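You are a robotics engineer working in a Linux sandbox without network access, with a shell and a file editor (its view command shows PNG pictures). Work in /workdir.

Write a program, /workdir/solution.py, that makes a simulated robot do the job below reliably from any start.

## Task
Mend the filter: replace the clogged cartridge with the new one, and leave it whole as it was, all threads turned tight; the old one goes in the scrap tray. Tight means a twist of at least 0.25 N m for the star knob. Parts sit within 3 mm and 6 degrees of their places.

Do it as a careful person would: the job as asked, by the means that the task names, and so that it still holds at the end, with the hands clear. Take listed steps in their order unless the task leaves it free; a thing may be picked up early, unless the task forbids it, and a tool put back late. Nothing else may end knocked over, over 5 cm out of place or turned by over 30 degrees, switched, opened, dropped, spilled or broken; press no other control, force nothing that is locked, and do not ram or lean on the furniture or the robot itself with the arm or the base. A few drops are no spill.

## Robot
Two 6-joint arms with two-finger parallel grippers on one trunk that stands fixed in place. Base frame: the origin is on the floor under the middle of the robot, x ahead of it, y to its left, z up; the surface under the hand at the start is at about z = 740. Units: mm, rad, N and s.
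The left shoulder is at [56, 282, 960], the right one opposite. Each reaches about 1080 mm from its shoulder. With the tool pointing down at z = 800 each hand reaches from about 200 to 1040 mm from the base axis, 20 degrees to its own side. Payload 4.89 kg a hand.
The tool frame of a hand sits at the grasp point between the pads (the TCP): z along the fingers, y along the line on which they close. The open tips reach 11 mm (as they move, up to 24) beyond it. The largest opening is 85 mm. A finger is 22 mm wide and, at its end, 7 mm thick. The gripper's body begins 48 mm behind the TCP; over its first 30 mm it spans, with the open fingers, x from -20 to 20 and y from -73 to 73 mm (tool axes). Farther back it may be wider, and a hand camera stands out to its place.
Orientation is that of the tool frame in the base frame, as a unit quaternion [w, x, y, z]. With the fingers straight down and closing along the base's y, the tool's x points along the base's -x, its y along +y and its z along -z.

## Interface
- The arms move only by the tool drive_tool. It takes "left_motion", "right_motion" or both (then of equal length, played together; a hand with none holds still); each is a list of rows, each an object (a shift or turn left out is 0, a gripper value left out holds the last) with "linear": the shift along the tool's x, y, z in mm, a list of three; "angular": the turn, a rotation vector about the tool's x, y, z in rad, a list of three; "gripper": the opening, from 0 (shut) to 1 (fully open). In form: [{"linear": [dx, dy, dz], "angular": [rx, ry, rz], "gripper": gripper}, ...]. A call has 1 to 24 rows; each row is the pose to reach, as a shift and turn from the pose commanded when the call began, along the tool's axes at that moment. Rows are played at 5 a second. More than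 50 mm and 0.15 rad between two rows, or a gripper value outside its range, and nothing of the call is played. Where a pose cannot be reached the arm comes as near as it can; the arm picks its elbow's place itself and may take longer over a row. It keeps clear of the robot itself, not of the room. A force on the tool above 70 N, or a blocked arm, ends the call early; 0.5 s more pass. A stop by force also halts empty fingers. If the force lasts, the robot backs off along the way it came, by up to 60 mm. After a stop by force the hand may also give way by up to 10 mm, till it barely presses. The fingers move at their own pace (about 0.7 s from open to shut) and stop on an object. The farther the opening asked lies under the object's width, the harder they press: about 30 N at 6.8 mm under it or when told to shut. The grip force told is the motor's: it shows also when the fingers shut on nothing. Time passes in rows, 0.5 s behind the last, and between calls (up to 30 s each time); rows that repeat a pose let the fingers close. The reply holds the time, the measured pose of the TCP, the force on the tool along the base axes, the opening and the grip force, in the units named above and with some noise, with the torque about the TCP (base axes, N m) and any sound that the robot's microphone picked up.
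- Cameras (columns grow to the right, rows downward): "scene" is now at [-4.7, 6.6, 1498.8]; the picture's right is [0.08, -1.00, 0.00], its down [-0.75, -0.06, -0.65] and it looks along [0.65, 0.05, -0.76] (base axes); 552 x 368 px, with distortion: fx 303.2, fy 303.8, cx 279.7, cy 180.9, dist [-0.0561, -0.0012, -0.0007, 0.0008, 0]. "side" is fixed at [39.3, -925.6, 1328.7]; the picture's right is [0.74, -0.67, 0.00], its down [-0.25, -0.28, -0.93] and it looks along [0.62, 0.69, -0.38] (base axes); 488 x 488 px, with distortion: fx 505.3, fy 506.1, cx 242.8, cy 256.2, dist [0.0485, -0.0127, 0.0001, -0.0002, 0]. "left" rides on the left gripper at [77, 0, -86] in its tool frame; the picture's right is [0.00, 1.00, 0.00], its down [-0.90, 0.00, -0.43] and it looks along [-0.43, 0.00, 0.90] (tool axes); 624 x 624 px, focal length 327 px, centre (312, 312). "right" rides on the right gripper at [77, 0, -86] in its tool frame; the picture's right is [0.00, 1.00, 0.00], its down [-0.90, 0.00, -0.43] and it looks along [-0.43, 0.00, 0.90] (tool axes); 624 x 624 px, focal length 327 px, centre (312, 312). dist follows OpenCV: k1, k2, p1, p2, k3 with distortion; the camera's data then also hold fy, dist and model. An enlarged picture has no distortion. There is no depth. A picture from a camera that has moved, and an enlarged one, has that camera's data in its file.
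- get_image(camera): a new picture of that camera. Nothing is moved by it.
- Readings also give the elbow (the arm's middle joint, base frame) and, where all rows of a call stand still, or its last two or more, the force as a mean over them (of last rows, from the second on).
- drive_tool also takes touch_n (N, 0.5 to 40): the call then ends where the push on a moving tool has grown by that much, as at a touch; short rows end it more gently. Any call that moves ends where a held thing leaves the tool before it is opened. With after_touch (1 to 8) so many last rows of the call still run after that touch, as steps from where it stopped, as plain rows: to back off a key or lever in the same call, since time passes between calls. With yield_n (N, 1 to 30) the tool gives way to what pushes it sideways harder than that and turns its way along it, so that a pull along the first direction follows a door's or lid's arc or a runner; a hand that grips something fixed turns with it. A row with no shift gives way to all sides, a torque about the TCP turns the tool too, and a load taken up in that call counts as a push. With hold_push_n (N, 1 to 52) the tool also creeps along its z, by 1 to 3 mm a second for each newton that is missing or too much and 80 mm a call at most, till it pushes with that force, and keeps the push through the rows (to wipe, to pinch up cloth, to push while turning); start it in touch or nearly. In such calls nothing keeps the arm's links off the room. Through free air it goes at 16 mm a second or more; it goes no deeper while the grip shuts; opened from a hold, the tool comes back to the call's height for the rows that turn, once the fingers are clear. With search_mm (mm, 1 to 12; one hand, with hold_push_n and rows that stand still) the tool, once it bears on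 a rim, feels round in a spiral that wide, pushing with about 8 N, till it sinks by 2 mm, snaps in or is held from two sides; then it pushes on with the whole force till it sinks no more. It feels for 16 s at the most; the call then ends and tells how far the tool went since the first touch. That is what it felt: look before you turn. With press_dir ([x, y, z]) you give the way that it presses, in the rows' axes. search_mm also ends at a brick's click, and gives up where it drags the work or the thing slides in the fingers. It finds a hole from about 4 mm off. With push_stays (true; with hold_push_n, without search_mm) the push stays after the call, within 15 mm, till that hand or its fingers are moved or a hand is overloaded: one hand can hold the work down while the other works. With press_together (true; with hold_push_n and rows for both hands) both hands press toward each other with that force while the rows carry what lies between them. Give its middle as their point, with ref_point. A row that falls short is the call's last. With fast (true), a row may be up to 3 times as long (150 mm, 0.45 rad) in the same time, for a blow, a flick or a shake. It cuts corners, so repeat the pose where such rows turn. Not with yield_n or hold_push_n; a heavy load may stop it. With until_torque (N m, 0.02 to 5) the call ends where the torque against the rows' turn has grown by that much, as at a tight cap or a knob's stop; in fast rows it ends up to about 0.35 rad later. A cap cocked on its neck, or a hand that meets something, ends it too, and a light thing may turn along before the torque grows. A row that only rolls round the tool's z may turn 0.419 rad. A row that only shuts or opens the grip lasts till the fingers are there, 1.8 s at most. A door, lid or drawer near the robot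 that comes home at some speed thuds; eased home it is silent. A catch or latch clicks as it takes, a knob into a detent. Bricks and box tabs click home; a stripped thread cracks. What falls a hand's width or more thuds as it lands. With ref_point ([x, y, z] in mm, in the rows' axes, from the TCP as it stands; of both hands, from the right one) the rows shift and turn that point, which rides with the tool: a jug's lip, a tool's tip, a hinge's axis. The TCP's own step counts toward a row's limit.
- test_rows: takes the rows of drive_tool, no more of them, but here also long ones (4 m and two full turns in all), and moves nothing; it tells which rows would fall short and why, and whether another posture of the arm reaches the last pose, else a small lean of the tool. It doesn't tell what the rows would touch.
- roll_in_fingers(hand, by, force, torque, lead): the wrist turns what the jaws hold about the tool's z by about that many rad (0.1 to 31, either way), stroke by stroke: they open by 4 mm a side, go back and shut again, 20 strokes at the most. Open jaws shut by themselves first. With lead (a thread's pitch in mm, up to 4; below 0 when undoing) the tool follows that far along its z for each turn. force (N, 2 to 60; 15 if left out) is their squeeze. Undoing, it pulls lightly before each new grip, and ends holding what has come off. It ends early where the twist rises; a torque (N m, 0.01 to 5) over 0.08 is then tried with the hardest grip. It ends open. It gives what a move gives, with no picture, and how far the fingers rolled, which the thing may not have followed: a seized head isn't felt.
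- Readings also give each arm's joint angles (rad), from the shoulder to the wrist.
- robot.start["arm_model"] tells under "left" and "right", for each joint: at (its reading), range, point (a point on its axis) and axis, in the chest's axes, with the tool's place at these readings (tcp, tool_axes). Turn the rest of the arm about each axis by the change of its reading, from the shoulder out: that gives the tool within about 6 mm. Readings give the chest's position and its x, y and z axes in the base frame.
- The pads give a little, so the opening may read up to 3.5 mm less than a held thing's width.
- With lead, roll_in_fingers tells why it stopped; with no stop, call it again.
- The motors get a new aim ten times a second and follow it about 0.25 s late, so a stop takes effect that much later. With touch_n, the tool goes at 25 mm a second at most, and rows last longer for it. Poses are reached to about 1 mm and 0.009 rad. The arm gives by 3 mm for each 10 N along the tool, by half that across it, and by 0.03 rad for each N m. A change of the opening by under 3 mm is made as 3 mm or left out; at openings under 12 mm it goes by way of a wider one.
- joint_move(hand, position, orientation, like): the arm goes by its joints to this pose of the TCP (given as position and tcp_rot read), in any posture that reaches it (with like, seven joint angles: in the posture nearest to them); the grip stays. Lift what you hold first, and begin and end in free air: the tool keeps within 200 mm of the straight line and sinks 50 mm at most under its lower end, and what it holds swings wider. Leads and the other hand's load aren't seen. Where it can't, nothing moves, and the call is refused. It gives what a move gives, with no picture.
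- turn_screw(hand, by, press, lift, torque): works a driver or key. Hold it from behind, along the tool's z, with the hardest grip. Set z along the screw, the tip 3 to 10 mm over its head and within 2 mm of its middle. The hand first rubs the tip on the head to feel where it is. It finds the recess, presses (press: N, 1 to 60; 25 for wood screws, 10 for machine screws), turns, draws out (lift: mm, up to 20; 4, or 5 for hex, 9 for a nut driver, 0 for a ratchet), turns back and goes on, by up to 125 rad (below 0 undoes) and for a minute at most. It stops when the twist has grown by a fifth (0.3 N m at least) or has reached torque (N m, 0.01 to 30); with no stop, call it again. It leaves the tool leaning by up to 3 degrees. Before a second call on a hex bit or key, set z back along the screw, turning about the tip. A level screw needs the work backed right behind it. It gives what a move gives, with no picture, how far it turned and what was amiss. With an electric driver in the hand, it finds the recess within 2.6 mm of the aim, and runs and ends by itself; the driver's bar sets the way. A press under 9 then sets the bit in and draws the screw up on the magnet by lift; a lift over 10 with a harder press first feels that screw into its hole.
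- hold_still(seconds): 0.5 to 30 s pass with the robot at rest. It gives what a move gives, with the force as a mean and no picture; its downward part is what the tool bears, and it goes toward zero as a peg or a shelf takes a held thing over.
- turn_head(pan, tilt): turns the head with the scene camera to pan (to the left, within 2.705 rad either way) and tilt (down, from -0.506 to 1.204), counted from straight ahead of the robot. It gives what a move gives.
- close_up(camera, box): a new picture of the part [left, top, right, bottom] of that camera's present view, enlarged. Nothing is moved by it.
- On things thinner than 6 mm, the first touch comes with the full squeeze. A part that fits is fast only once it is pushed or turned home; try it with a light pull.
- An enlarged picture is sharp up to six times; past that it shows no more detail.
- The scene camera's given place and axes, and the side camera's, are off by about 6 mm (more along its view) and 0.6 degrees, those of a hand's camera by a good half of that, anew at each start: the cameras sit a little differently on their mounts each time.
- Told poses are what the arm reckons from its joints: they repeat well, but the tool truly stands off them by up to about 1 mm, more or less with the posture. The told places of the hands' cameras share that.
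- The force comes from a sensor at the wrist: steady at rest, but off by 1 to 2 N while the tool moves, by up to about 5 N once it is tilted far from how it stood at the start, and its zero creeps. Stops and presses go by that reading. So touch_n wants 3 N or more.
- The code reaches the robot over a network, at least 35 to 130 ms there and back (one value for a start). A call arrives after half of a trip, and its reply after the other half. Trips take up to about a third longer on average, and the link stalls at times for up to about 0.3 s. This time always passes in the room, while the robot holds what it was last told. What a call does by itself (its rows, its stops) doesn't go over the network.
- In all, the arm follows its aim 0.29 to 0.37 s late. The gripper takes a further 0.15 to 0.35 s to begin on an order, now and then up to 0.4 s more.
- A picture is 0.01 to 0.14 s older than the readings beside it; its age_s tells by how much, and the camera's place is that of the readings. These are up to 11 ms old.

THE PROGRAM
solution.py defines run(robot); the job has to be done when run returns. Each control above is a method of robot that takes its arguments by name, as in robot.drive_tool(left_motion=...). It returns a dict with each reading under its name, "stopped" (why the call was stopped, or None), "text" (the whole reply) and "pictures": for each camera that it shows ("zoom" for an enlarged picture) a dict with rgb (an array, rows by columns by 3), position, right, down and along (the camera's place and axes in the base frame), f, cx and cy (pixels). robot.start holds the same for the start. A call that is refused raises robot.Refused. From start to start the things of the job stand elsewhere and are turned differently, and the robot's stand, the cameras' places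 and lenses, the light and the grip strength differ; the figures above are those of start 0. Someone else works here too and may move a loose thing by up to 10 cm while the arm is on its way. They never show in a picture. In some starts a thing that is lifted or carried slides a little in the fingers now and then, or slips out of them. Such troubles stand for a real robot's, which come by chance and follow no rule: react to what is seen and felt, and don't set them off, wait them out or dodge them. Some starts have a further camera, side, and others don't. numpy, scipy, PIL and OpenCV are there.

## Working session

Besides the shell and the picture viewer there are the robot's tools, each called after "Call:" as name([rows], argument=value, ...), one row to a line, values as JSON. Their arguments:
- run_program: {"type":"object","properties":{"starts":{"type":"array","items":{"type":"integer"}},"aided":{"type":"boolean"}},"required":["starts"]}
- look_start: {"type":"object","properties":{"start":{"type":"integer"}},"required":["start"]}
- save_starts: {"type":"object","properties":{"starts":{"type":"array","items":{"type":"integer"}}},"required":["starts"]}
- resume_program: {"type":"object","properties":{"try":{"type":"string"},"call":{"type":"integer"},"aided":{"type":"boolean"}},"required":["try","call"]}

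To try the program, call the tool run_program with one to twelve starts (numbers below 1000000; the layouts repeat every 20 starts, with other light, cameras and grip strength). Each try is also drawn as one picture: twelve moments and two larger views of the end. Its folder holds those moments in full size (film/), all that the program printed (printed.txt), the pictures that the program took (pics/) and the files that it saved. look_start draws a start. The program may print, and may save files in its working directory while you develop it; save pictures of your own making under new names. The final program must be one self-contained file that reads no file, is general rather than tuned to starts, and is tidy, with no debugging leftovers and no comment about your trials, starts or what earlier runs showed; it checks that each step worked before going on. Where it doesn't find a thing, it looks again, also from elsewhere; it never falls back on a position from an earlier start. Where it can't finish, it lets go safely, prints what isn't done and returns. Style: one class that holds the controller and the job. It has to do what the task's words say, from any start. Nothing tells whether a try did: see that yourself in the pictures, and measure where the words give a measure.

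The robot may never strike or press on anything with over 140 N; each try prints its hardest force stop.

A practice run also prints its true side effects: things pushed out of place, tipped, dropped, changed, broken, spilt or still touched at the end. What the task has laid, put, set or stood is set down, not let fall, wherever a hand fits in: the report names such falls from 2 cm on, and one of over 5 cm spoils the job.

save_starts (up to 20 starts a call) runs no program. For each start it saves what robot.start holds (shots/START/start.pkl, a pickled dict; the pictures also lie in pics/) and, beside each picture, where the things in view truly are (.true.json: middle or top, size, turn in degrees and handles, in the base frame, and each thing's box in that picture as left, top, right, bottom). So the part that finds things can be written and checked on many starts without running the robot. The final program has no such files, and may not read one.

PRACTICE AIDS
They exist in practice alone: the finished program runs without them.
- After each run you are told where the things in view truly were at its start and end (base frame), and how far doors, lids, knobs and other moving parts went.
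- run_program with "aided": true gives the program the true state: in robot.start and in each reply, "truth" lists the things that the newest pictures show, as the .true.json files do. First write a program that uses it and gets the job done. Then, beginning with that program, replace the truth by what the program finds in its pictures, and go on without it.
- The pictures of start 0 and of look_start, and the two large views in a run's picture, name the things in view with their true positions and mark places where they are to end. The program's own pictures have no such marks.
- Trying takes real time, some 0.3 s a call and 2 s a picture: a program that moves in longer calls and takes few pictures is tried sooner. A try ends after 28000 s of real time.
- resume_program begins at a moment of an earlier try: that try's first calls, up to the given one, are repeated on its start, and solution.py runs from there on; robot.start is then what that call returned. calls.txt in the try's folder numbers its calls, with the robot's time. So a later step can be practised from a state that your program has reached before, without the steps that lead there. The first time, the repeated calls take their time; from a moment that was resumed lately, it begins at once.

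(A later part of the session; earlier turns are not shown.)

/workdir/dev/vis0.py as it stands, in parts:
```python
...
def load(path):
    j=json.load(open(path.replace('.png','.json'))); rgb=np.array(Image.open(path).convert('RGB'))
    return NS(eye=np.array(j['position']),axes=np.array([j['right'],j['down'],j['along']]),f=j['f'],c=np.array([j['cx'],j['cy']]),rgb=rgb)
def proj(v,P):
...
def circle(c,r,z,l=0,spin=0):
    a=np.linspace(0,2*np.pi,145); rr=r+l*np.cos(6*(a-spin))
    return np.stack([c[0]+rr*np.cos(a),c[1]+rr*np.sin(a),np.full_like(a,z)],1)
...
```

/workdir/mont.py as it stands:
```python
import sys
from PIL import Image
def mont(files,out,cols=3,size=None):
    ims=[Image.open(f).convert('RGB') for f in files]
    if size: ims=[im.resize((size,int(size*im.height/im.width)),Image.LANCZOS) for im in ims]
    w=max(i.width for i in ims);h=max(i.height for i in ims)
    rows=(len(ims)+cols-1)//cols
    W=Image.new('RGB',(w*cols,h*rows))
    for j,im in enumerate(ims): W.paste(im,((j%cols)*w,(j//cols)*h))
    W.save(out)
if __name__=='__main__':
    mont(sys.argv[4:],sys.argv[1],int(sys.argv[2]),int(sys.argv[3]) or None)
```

View /workdir/pics/m.png

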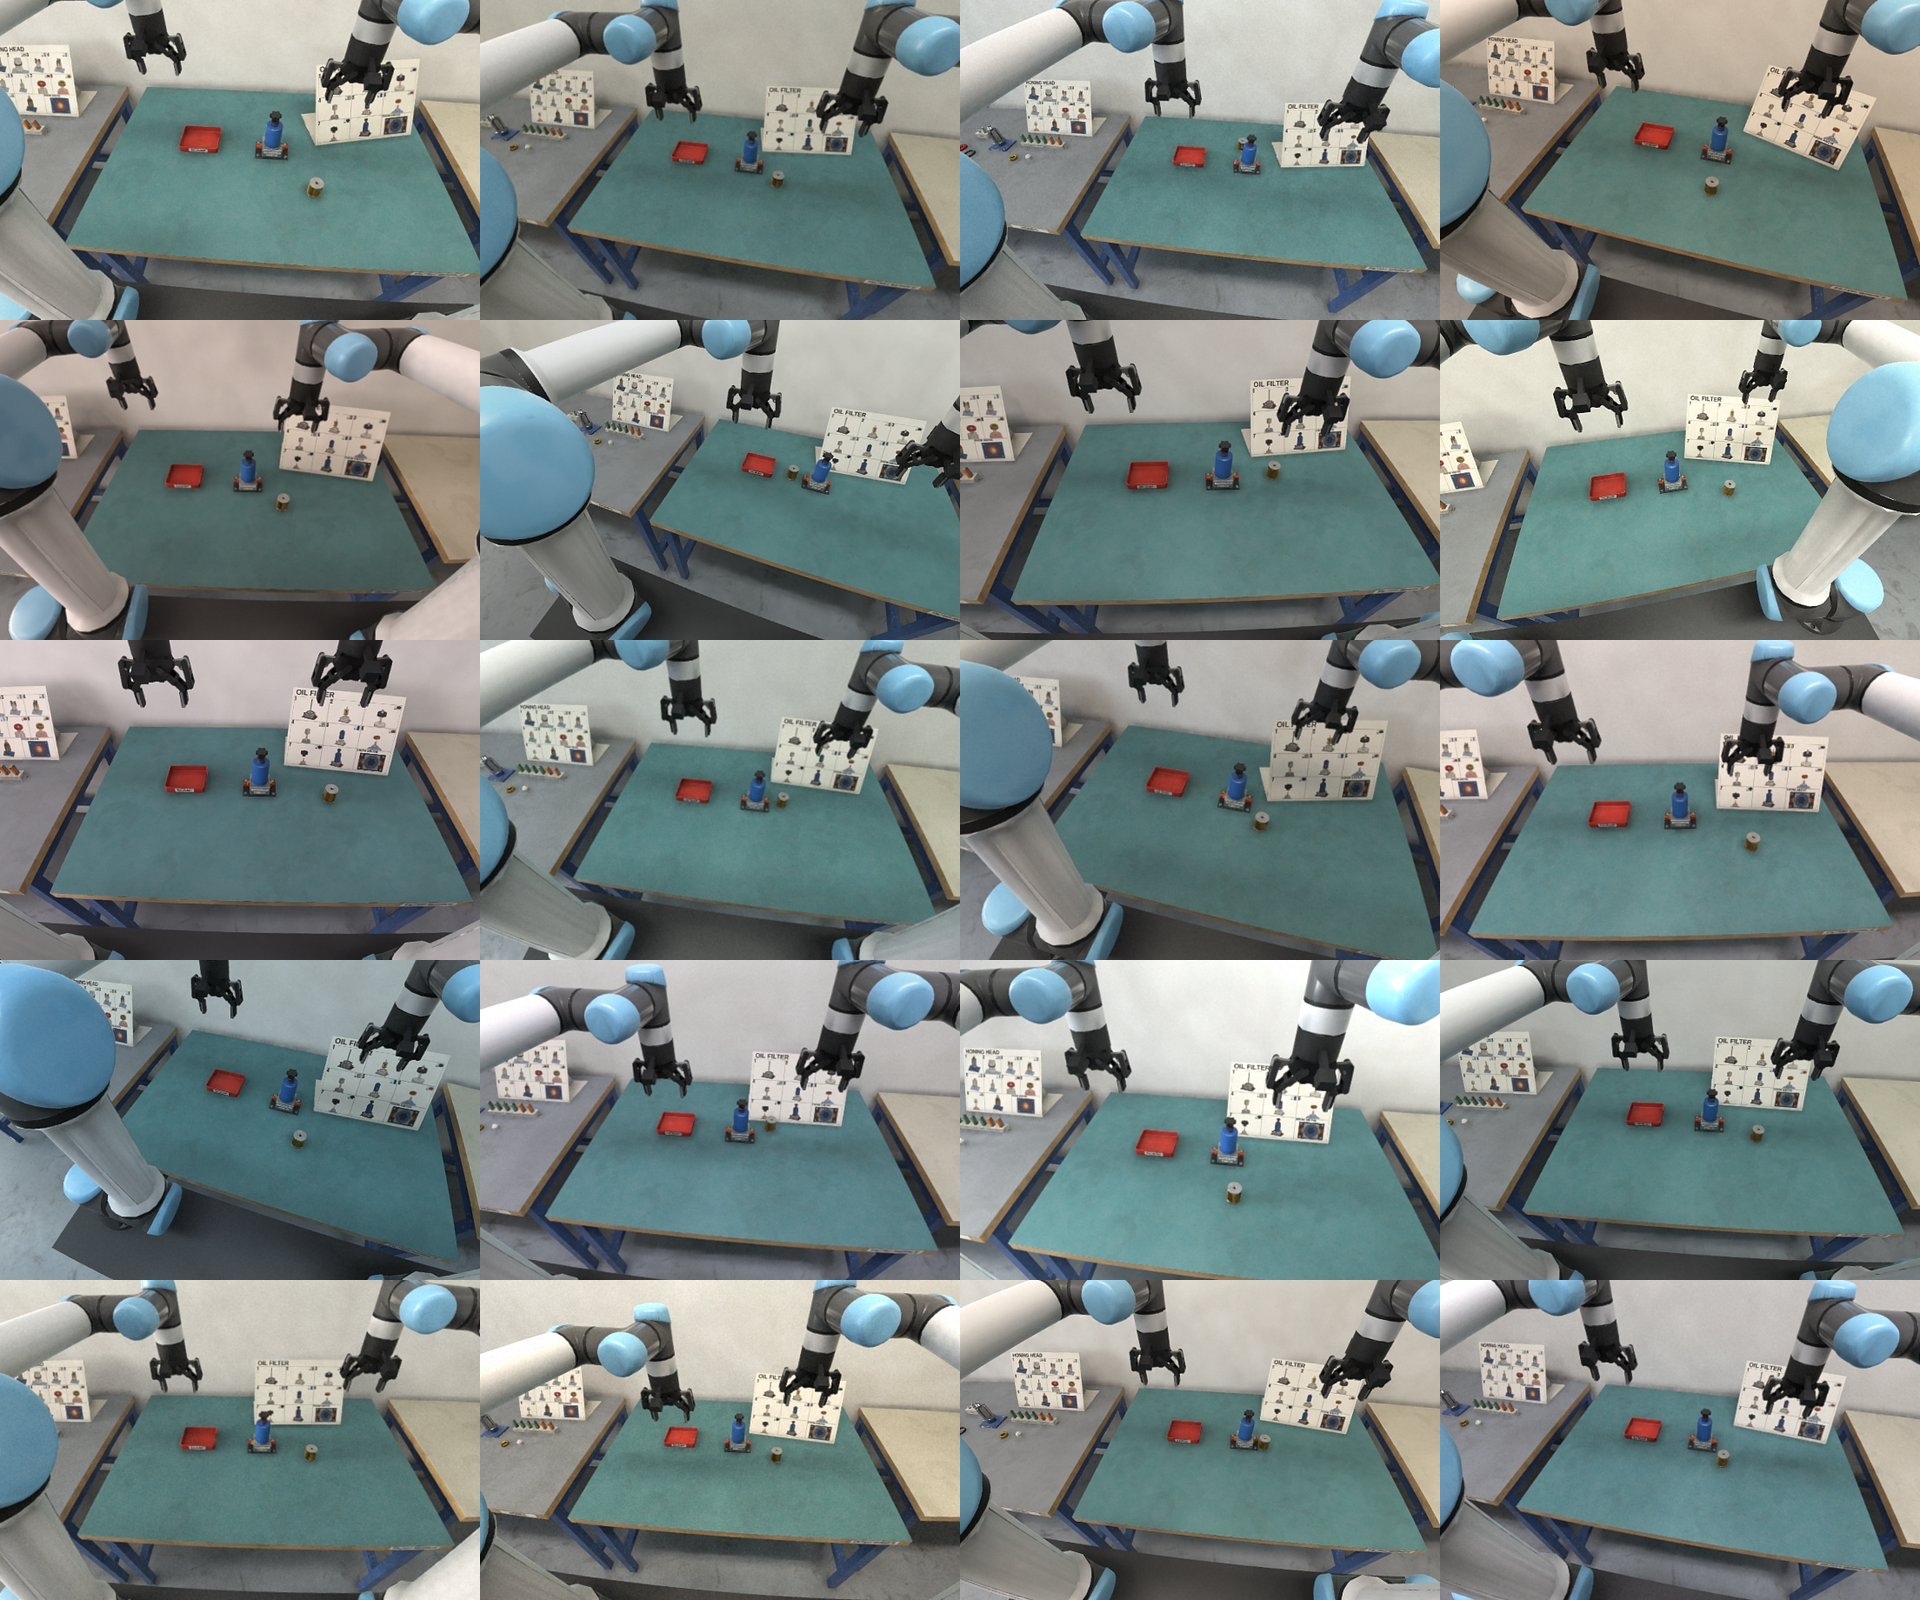

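```bash
cd /workdir && ls runs/013_start20/pics | grep png | tr '\n' ' '; ls runs/013_start20 runs/014_start280; ls runs/014_start280/pics | grep png | tr '\n' ' '; python3 mont.py pics/m.png 2 700 runs/015_start0/pics/{156,158}_zoom.png; python3 mont.py pics/m2.png 6 320 $(ls runs/014_start280/pics/*.png | grep -v 000_ | head -30)
```

```text
000_left.png 000_right.png 000_scene.png 000_side.png 004_right.png 022_right.png 034_right.png 045_right.png 048_right.png 060_right.png 076_left.png 088_right.png 091_right.png 097_right.png 107_right.png 112_right.png 121_right.png 126_right.png 135_right.png 138_right.png 143_right.png 153_right.png 159_right.png 167_right.png 172_right.png runs/013_start20:
calls.txt
film
film.png
log.txt
pics
printed.txt
solution.py

runs/014_start280:
calls.txt
film
film.png
log.txt
pics
printed.txt
solution.py
000_left.png 000_right.png 000_scene.png 000_side.png 004_right.png 022_right.png 039_right.png 054_right.png 057_right.png 074_right.png 092_left.png 109_right.png 112_right.png 122_right.png 132_right.png 142_right.png 151_right.png 161_right.png 170_right.png 178_right.png 188_right.png 198_right.png 207_right.png 217_right.png 
```

View /workdir/pics/m.png

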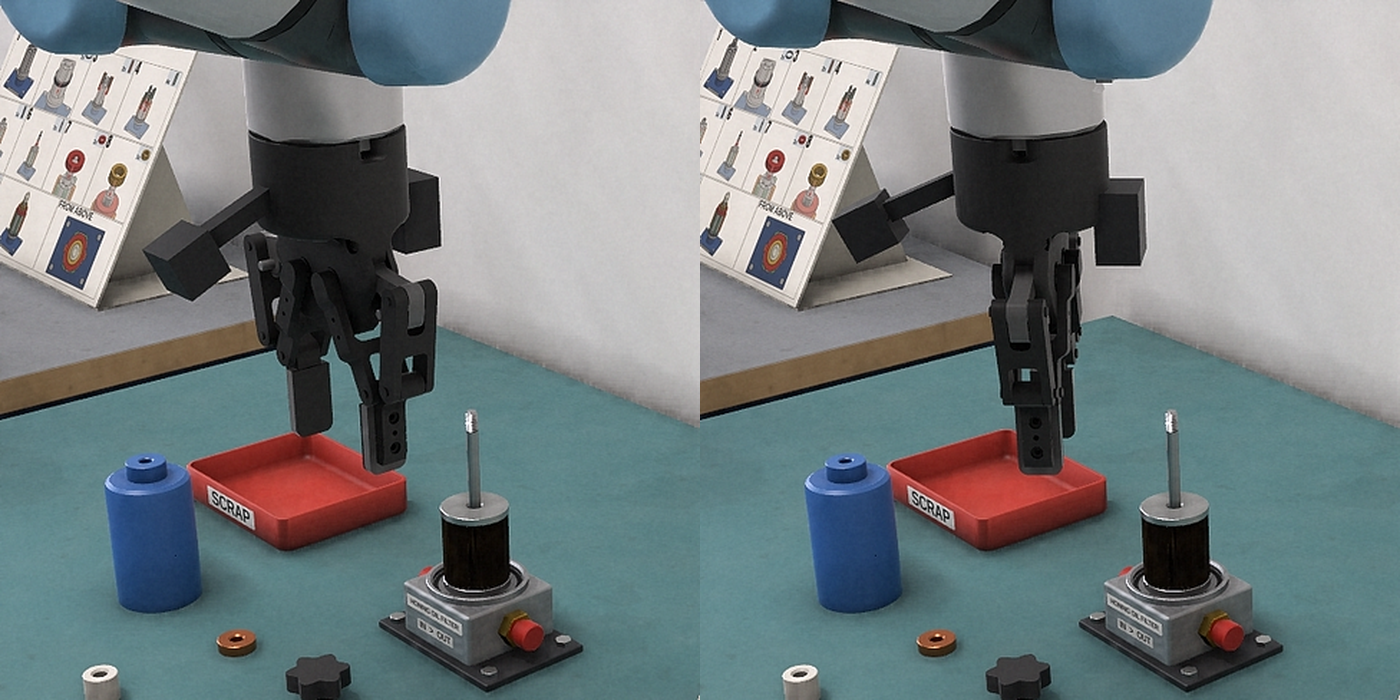

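View /workdir/pics/m2.png

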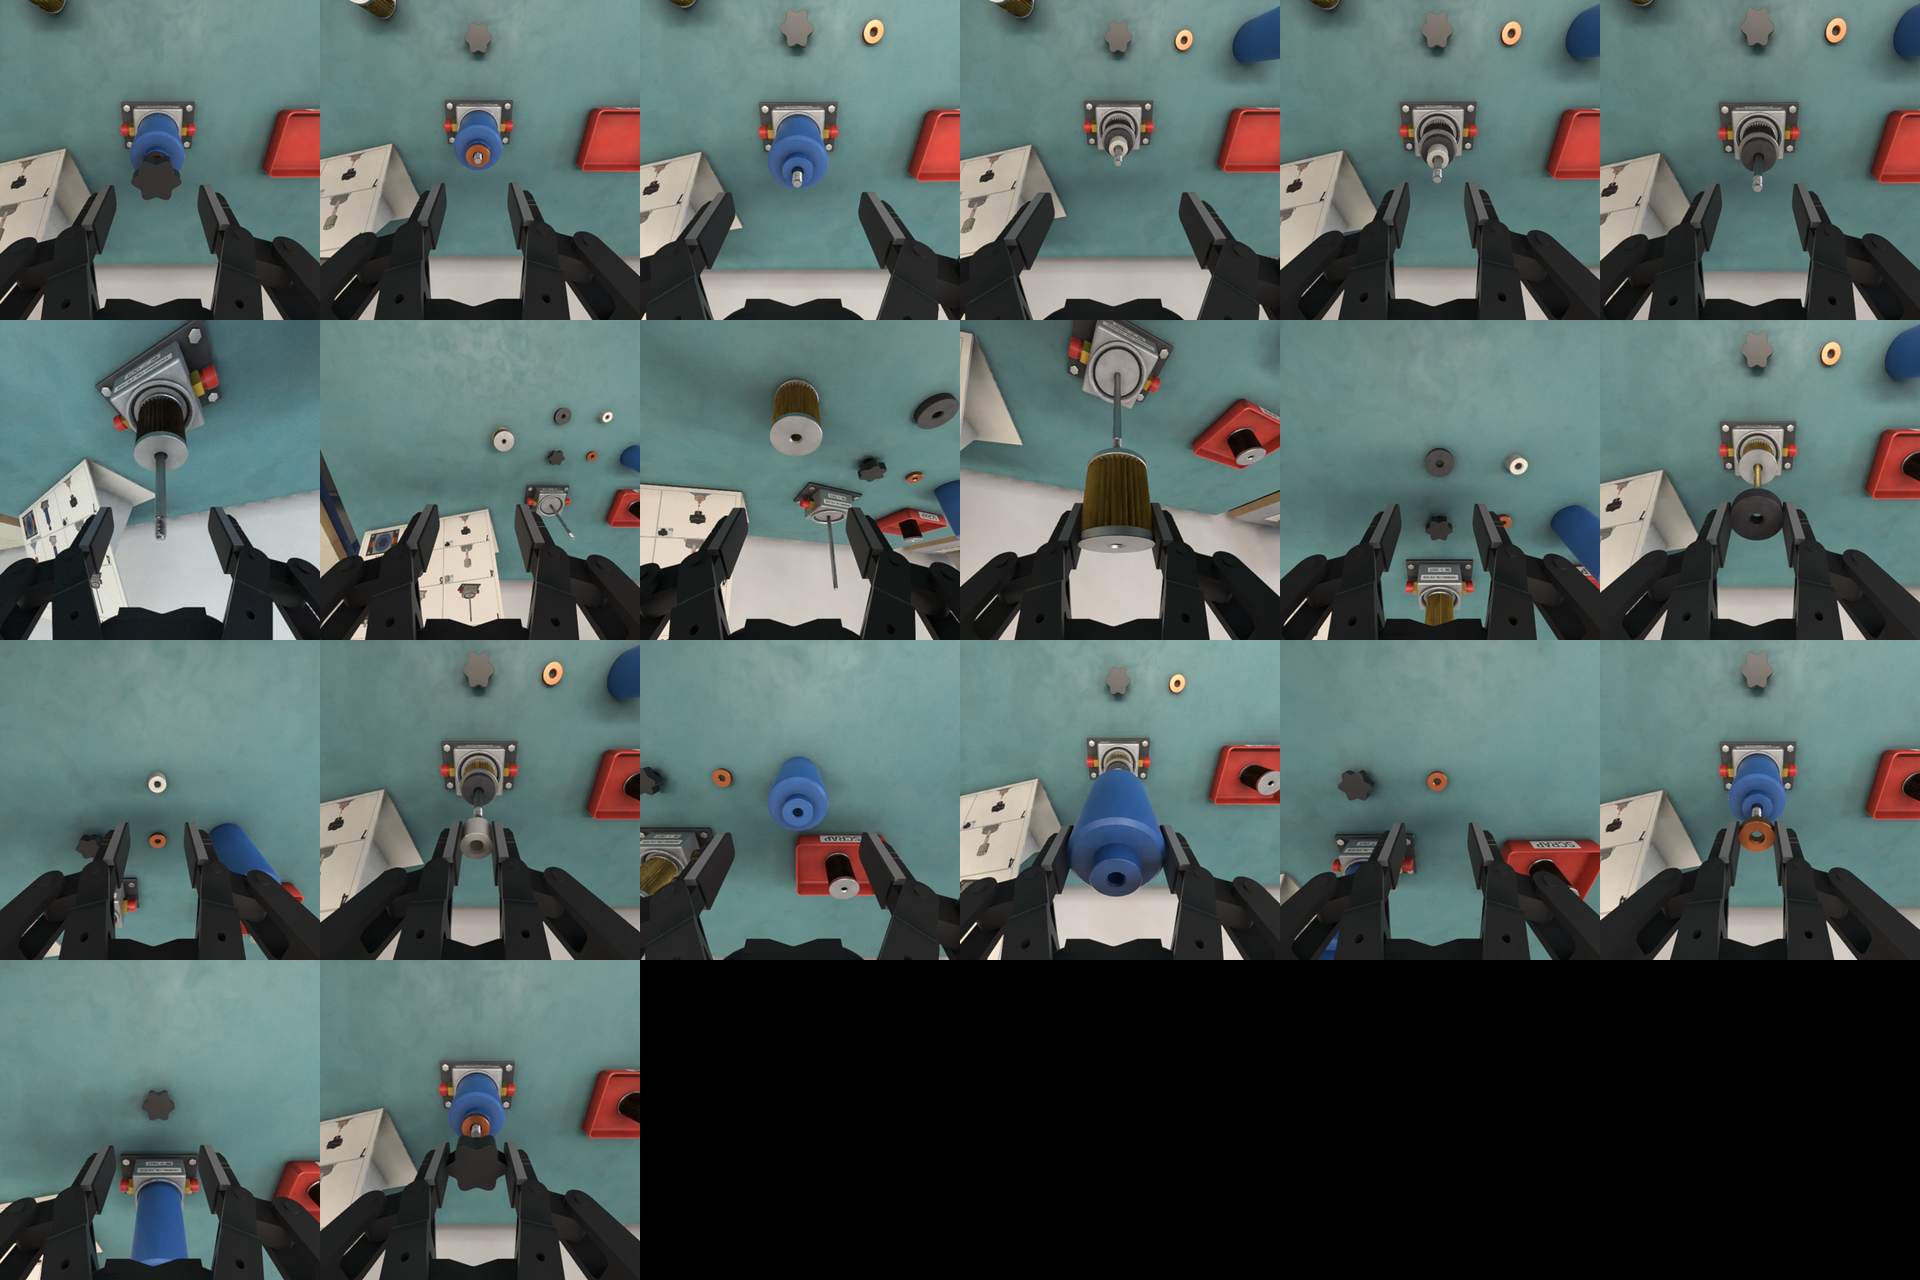

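```bash
cd /workdir && cat > dev/core.py <<'E'
from types import SimpleNamespace as Record
import cv2
import numpy as np
from scipy.spatial.transform import Rotation

TABLE = 740.0
UP = np.array([0.0, 0.0, 1.0])
ANGLES = np.linspace(0, 2 * np.pi, 192, endpoint=False)


def turn(vector):
    return Rotation.from_rotvec(vector).as_matrix()


def frame(position=(0, 0, 0), axes=np.eye(3)):
    pose = np.eye(4)
    pose[:3, :3], pose[:3, 3] = axes, position
    return pose


def carry(pose, points):
    return np.asarray(points, float) @ pose[:3, :3].T + pose[:3, 3]


def difference(start, end):
    """Shift and rotation vector from one pose to another, along the first one's axes."""
    step = np.linalg.inv(start) @ end
    return np.append(step[:3, 3], Rotation.from_matrix(step[:3, :3]).as_rotvec())


def star(radius, lobes):
    return radius + lobes * np.cos(6 * ANGLES)


def slab(half_x, half_y):
    return 1 / np.maximum(abs(np.cos(ANGLES)) / half_x, abs(np.sin(ANGLES)) / half_y)


def solid(profile, marks=(), bore=0.0):
    radii = np.array([np.broadcast_to(r, ANGLES.shape) for r, _ in [*profile, *marks]], float)
    heights = np.array([z for _, z in [*profile, *marks]], float)
    rings = np.stack([radii * np.cos(ANGLES), radii * np.sin(ANGLES), 0 * radii + heights[:, None]], -1)
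    count, height = len(profile), profile[-1][1]
    levels = np.arange(0.125, height, 0.25)
    table = np.stack([np.interp(levels, heights[:count], r) for r in radii[:count].T], 1)
    return Record(rings=rings, count=count, height=height, table=table, bore=bore,
                  radius=radii.max(), middle=UP * height / 2)


def within(shape, points):
    radius = np.hypot(points[..., 0], points[..., 1])
    level = np.floor(points[..., 2] * 4).astype(int)
    sector = np.rint(np.arctan2(points[..., 1], points[..., 0]) / ANGLES[1]).astype(int)
    wall = shape.table[np.clip(level, 0, len(shape.table) - 1), sector % len(ANGLES)]
    return (level >= 0) & (level < len(shape.table)) & (radius < 0.985 * wall - 0.1) & (radius >= shape.bore)


def outline(shape, eye):
    """Points and directions of a shape's edges and silhouette that an eye in its own frame can see."""
    rings, wall = shape.rings, shape.rings[:shape.count]
    forward = np.roll(rings, -1, 1) - rings
    points, lines = [rings[:, ::4].reshape(-1, 3)], [(forward + np.roll(forward, 1, 1))[:, ::4].reshape(-1, 3)]
    rise = np.diff(wall, axis=0)
    facing = np.sum(np.cross(forward[:shape.count - 1], rise) * (eye - wall[:-1]), -1) > 0
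    for ring, sector in zip(*np.nonzero(facing != np.roll(facing, 1, 1))):
        count = int(np.linalg.norm(rise[ring, sector]) / (0.12 * shape.radius))
        points.append(wall[ring, sector] + np.outer((np.arange(count) + 0.5) / max(count, 1), rise[ring, sector]))
        lines.append(np.tile(rise[ring, sector], (count, 1)))
    points, lines = np.vstack(points), np.vstack(lines)
    rays = eye - points
    rays /= np.linalg.norm(rays, axis=1, keepdims=True)
    hidden = within(shape, points[:, None] + rays[:, None] * np.geomspace(0.6, 160, 28)[:, None]).any(1)
    return points[~hidden], lines[~hidden] / np.linalg.norm(lines[~hidden], axis=1, keepdims=True)


def project(view, points):
    local = (points - view.pose[:3, 3]) @ view.pose[:3, :3]
    return view.centre + view.focal * local[..., :2] / np.maximum(local[..., 2:], 1.0)


def cast(view, pixels, height):
    flat = (np.asarray(pixels, float) - view.centre) / view.focal
    rays = np.concatenate([flat, np.ones_like(flat[..., :1])], -1) @ view.pose[:3, :3].T
    return view.pose[:3, 3] + rays * (height - view.pose[2, 3]) / np.minimum(rays[..., 2:], -1e-3)


def sample(image, pixels, outside=np.nan):
    grid = np.clip(pixels, -9, 9999).reshape(len(pixels), -1, 2).astype(np.float32) - 0.5
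    values = cv2.remap(image, grid, None, cv2.INTER_LINEAR, borderValue=[outside] * 4)
    return values.reshape(pixels.shape[:-1] + image.shape[2:])


def match_edges(shape, pose, view, reach):
    """For each visible edge point: how far off the picture's edge lies (mm), across which way, and how sure."""
    eye, axes = view.pose[:3, 3], view.pose[:3, :3]
    points, lines = outline(shape, carry(np.linalg.inv(pose), eye))
    points, lines = carry(pose, points), lines @ pose[:3, :3].T
    pixels = project(view, points)
    along = project(view, points + 0.1 * lines) - pixels
    along /= np.linalg.norm(along, axis=1, keepdims=True) + 1e-9
    normal = along[:, ::-1] * [-1, 1]
    depth = (points - eye) @ axes[:, 2]
    scale = view.focal / max(np.median(depth), 20.0)
    span = max(reach * scale, 2.0)
    blur = max(0.7, 2 ** np.round(np.log2(span / 8)))
    if blur not in view.blurred:
        view.blurred[blur] = cv2.GaussianBlur(view.log, (0, 0), blur)
    steps = np.linspace(-1.3, 1.3, 27) * span
    spots = pixels[:, None] + normal[:, None] * steps[:, None]
    change = [np.linalg.norm(sample(view.blurred[blur], spots + d[:, None]) - sample(view.blurred[blur], spots - d[:, None]), axis=-1)
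              for d in (normal * max(blur, 1.0), along * max(blur, 1.0))]
    seen = np.isfinite(change[0] + change[1]).all(1) & (depth > 20)
    across, lengthwise = np.nan_to_num(change)
    strength = across ** 2 / (across ** 2 + 4 * lengthwise ** 2 + 0.06 ** 2)
    peak = (across[:, 1:-1] >= across[:, :-2]) & (across[:, 1:-1] > across[:, 2:])
    merit = peak * strength[:, 1:-1] * np.exp(-1.5 * (steps[1:-1] / span) ** 2)
    best, rows = merit.argmax(1), np.arange(len(points))
    low, top, high = (across[rows, best + i] for i in range(3))
    offset = steps[best + 1] + (steps[1] - steps[0]) * np.clip((high - low) / (4 * top - 2 * low - 2 * high + 1e-9), -0.5, 0.5)
    slope = np.column_stack([normal, -np.sum(normal * (pixels - view.centre), 1) / view.focal]) @ axes.T
    return points[seen], slope[seen], (offset * depth / view.focal)[seen], merit[rows, best][seen], len(points)


def fit(shape, pose, views, spread, reach=5.0, basis=np.eye(3)):
    """Refine a pose on the pictures' edges. Spread: how far it may shift and turn along the basis."""
    anchor = frame(carry(pose, shape.middle), basis)
    state, stiffness = np.zeros(6), np.diag(np.asarray(spread, float) ** -2)
    now = pose
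    for width in np.repeat(np.geomspace(reach, 0.6, 4), 2):
        matrix, vector = stiffness.copy(), -stiffness @ state
        for view in views:
            points, slope, offset, merit, total = match_edges(shape, now, view, width)
            rows = np.hstack([slope @ basis, np.cross(points - carry(now, shape.middle), slope) @ basis])
            weight = merit ** 2 * 60 / total / max(0.15, width / 4) ** 2
            matrix += rows.T @ (rows * weight[:, None])
            vector += rows.T @ (offset * weight)
        state += np.linalg.solve(matrix, vector)
        now = anchor @ frame(state[:3], turn(state[3:])) @ np.linalg.inv(anchor) @ pose
    return now


def support(shape, pose, views):
    found = [match_edges(shape, pose, view, 0.6) for view in views]
    return sum(f[3].sum() for f in found) / sum(f[4] for f in found)
E
cat > dev/shapes.py <<'E'
from core import *
def bored(profile):
    h=profile[-1][1]
    return solid(profile, [(6.15,0),(4.75,1.4),(4.75,h-1.4),(6.15,h)], 6.2)
def ring(r,h,c=0.6): return bored([(r-c,0),(r,c),(r,h-c),(r-c,h)])
S=dict(collar=ring(13,8),magnet=ring(19,12),sleeve=ring(11,19),
 cart=bored([(23,0),(23,4.5),(22,4.5),(22,53.5),(23,53.5),(23,58)]),
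 bowl=bored([(30,0),(30,91),(27,94),(15,94),(15,106)]),
 knob=solid([(9.5,0),(9.5,13),(star(18,2),13),(star(18,2),26)]))
E
cat > dev/tv.py <<'E'
import json,sys; sys.path.insert(0,'/workdir/dev')
from core import *
from PIL import Image
np.set_printoptions(precision=2,suppress=True,linewidth=200)
def load(path,mount=np.eye(4)):
    j=json.load(open(path.replace('.png','.json'))); rgb=np.array(Image.open(path).convert('RGB'))
    A=Rotation.from_matrix(np.array([j['right'],j['down'],j['along']]).T).as_matrix()
    return Record(pose=frame(j['position'],A)@mount,focal=j['f'],centre=np.array([j['cx'],j['cy']]),rgb=rgb,log=np.log(rgb.astype(np.float32)+15),blurred={})
def draw(v,items,scale=1.5,crop=False):
    im=cv2.resize(v.rgb,None,fx=scale,fy=scale,interpolation=cv2.INTER_CUBIC); U=[]
    for shape,pose in items:
        P,_=outline(shape,carry(np.linalg.inv(pose),v.pose[:3,3]))
        for u in project(v,carry(pose,P))*scale-0.5:
            if abs(u).max()<1e4: cv2.circle(im,(int(u[0]*16),int(u[1]*16)),18,(255,0,255),-1,cv2.LINE_AA,4); U.append(u)
    if crop and U:
        U=np.array(U); c=(U.min(0)+U.max(0))/2; r=int((U.max(0)-U.min(0)).max()*0.65)+5
        im=cv2.resize(cv2.getRectSubPix(im,(2*r,2*r),tuple(c)),(crop,crop),interpolation=cv2.INTER_AREA if 2*r>crop else cv2.INTER_CUBIC)
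    return im
def tile(ims,cols,out='/workdir/pics/m.png'):
    ims=list(ims)+[np.zeros_like(ims[0])]*(-len(ims)%cols)
    Image.fromarray(np.vstack([np.hstack(ims[i:i+cols]) for i in range(0,len(ims),cols)])).save(out)
E
cat > dev/t2.py <<'E'
from tv import *
from shapes import S
import time
D='/workdir/runs/015_start0/pics/'; ims=[]
for f,n,p in [(123,'knob',(560,-50)),(127,'collar',(559,52)),(132,'magnet',(460,-50)),(136,'sleeve',(460,51)),(140,'bowl',(560,160)),(144,'cart',(509,-194))]:
    v=load(D+f'{f}_zoom.png'); t=time.time()
    c=[fit(S[n],frame((*p,740),turn([0,0,s])),[v],[20,20,4,.01,.01,1],6) for s in ((0,.35,.7) if n=='knob' else (0,))]
    P=max(c,key=lambda P:support(S[n],P,[v]))
    print(n,P[:3,3],P[:3,2],support(S[n],P,[v]),time.time()-t); ims.append(draw(v,[(S[n],P)],2,660))
tile(ims,3)
E
cd dev && python3 t2.py
```

```text
knob [562.77 -48.78 736.67] [ 0.01 -0.01  1.  ] 0.6433375152374654 0.1009368896484375
collar [560.31  50.62 738.74] [0. 0. 1.] 0.7327099117755866 0.08077883720397949
magnet [459.96 -50.63 738.88] [ 0. -0.  1.] 0.8165011469106822 0.07946658134460449
sleeve [459.98  50.15 738.65] [ 0.01 -0.    1.  ] 0.8416696976923306 0.08101105690002441
bowl [561.23 160.12 736.45] [ 0.03 -0.    1.  ] 0.5574969984679725 0.06669044494628906
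cart [ 509.91 -194.32  738.1 ] [ 0. -0.  1.] 0.7511205122413505 0.08549928665161133
```

View /workdir/pics/m.png

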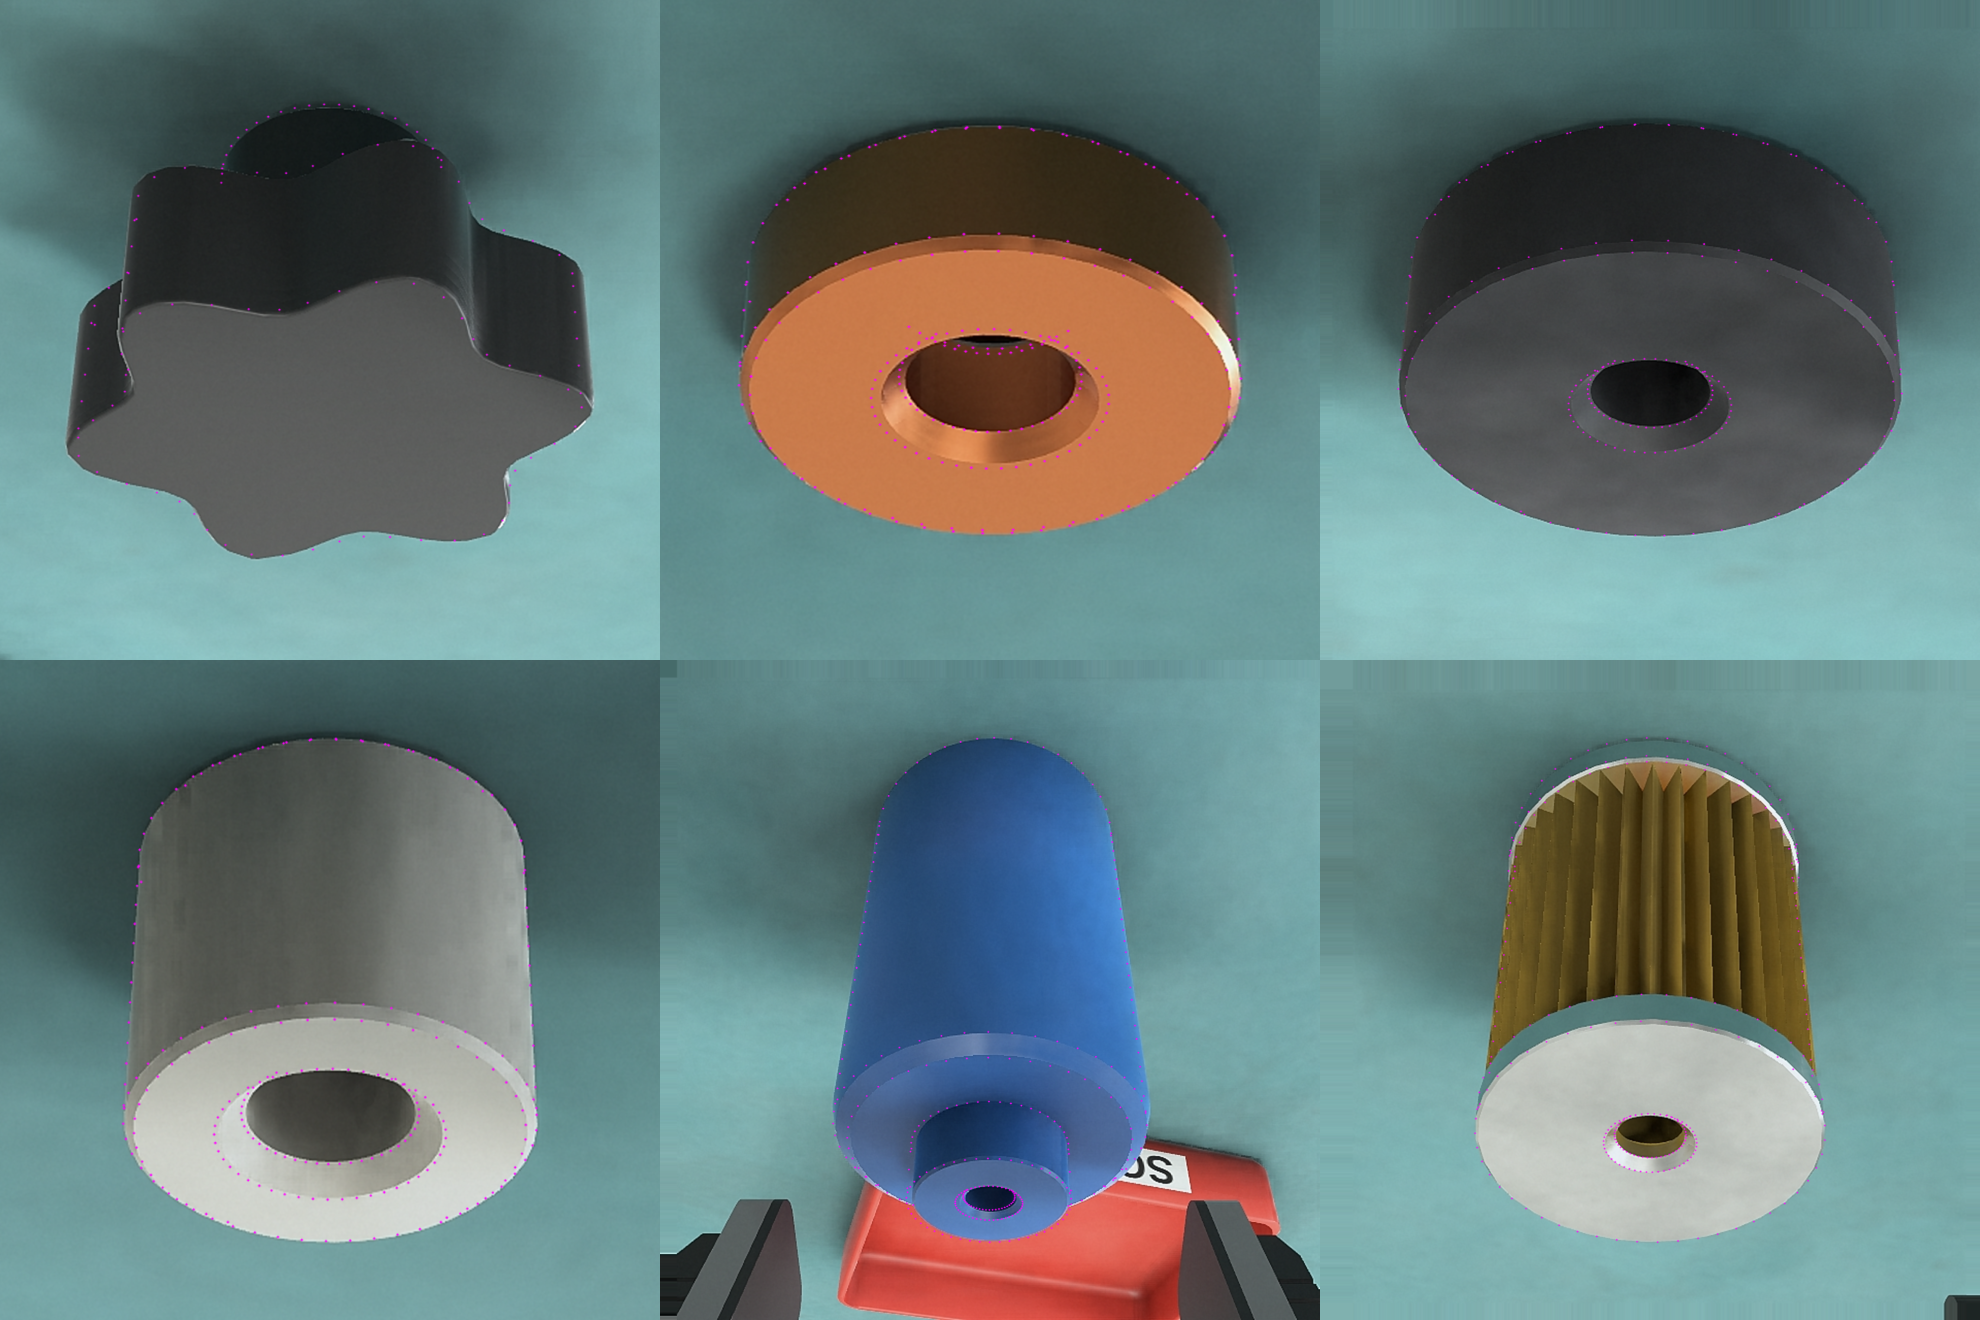

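```bash
cd /workdir/dev && cat > t3.py <<'E'
from tv import *
D='/workdir/runs/015_start0/pics/'; ims=[]
def bored(profile,a,b,d):
    h=profile[-1][1]
    return solid(profile, [(a,0),(b,d),(b,h-d),(a,h)], a+0.05)
M={
 'collar':(127,(560,50.6),lambda c,a,b,d:bored([(13-c,0),(13,c),(13,8-c),(13-c,8)],a,b,d),[.5,5.7,4.5,1.2]),
 'magnet':(132,(460,-50.6),lambda c,a,b,d:bored([(19-c,0),(19,c),(19,12-c),(19-c,12)],a,b,d),[.5,6,4.5,1.5]),
 'sleeve':(136,(460,50.1),lambda c,a,b,d:bored([(11-c,0),(11,c),(11,19-c),(11-c,19)],a,b,d),[.5,6,4.5,1.5]),
 'cart':(144,(510,-194.3),lambda c,a,b,d,t,p:bored([(23,0),(23,t-c),(p,t),(p,58-t),(23,58-t+c),(23,58-c),(23-c,58)],a,b,d),[.5,6,4.5,1.5,4.5,22]),
 'bowl':(140,(560,160),lambda z1,z2,r2,rn,a,b,d:bored([(30,0),(30,z1),(r2,z2),(rn,z2),(rn,105.5),(rn-.5,106)],a,b,d),[90,93,27,14,6,4.5,1.5]),
 'knob':(123,(560,-50),lambda l,rh,zh:solid([(rh,0),(rh,zh),(star(20-l,l),zh),(star(20-l,l),26)]),[2.5,9,13]),
}
for n,(f,p,mk,x) in M.items():
    v=load(D+f'{f}_zoom.png'); x=np.array(x,float); sp=[20,20,.3,.003,.003,1]
    def sc(S,P):
        m=match_edges(S,P,v,0.6); return np.sum(m[3]*np.exp(-(m[2]/0.15)**2))/m[4]
    P=max([fit(mk(*x),frame((*p,738.8),turn([0,0,s])),[v],sp,6) for s in ((0,.35,.7) if n=='knob' else (0,))],key=lambda P:sc(mk(*x),P))
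    best=sc(mk(*x),P)
    for st in (1,.5,.5,.25,.25,.1,.1):
        for i in range(len(x)):
            for d in (st,-st):
                y=x.copy(); y[i]+=d
                if y[i]<=0: continue
                S=mk(*y); Q=fit(S,frame((P[0,3],P[1,3],738.8),turn([0,0,np.arctan2(P[1,0],P[0,0])])),[v],sp,2); s=sc(S,Q)
                if s>best: best,x,P=s,y,Q
    print(n,x,P[:3,3],P[:3,2],round(best,2),support(mk(*x),P,[v])); ims.append(draw(v,[(mk(*x),P)],1,660))
tile(ims,3)
E
python3 t3.py
```

```text
collar [0.5 5.6 4.4 1.2] [560.38  50.7  738.68] [0. 0. 1.] 0.76 0.871536578790446
magnet [0.5 6.  4.5 1.4] [460.21 -50.57 738.73] [ 0. -0.  1.] 0.75 0.8548240104383448
sleeve [0.5 5.9 4.5 1.4] [460.1   50.19 738.63] [ 0. -0.  1.] 0.81 0.8754200701070419
cart [ 0.4  6.   4.6  1.4  4.6 23.1] [ 510.34 -194.26  738.18] [-0. -0.  1.] 0.62 0.7926578294153932
bowl [91.  94.  26.  14.   5.5  6.   1.4] [560.75 159.7  738.5 ] [-0. -0.  1.] 0.6 0.7581511276340925
knob [ 2.5  7.8 13.6] [560.29 -52.31 739.29] [-0.  0.  1.] 0.61 0.8165829159686279
```

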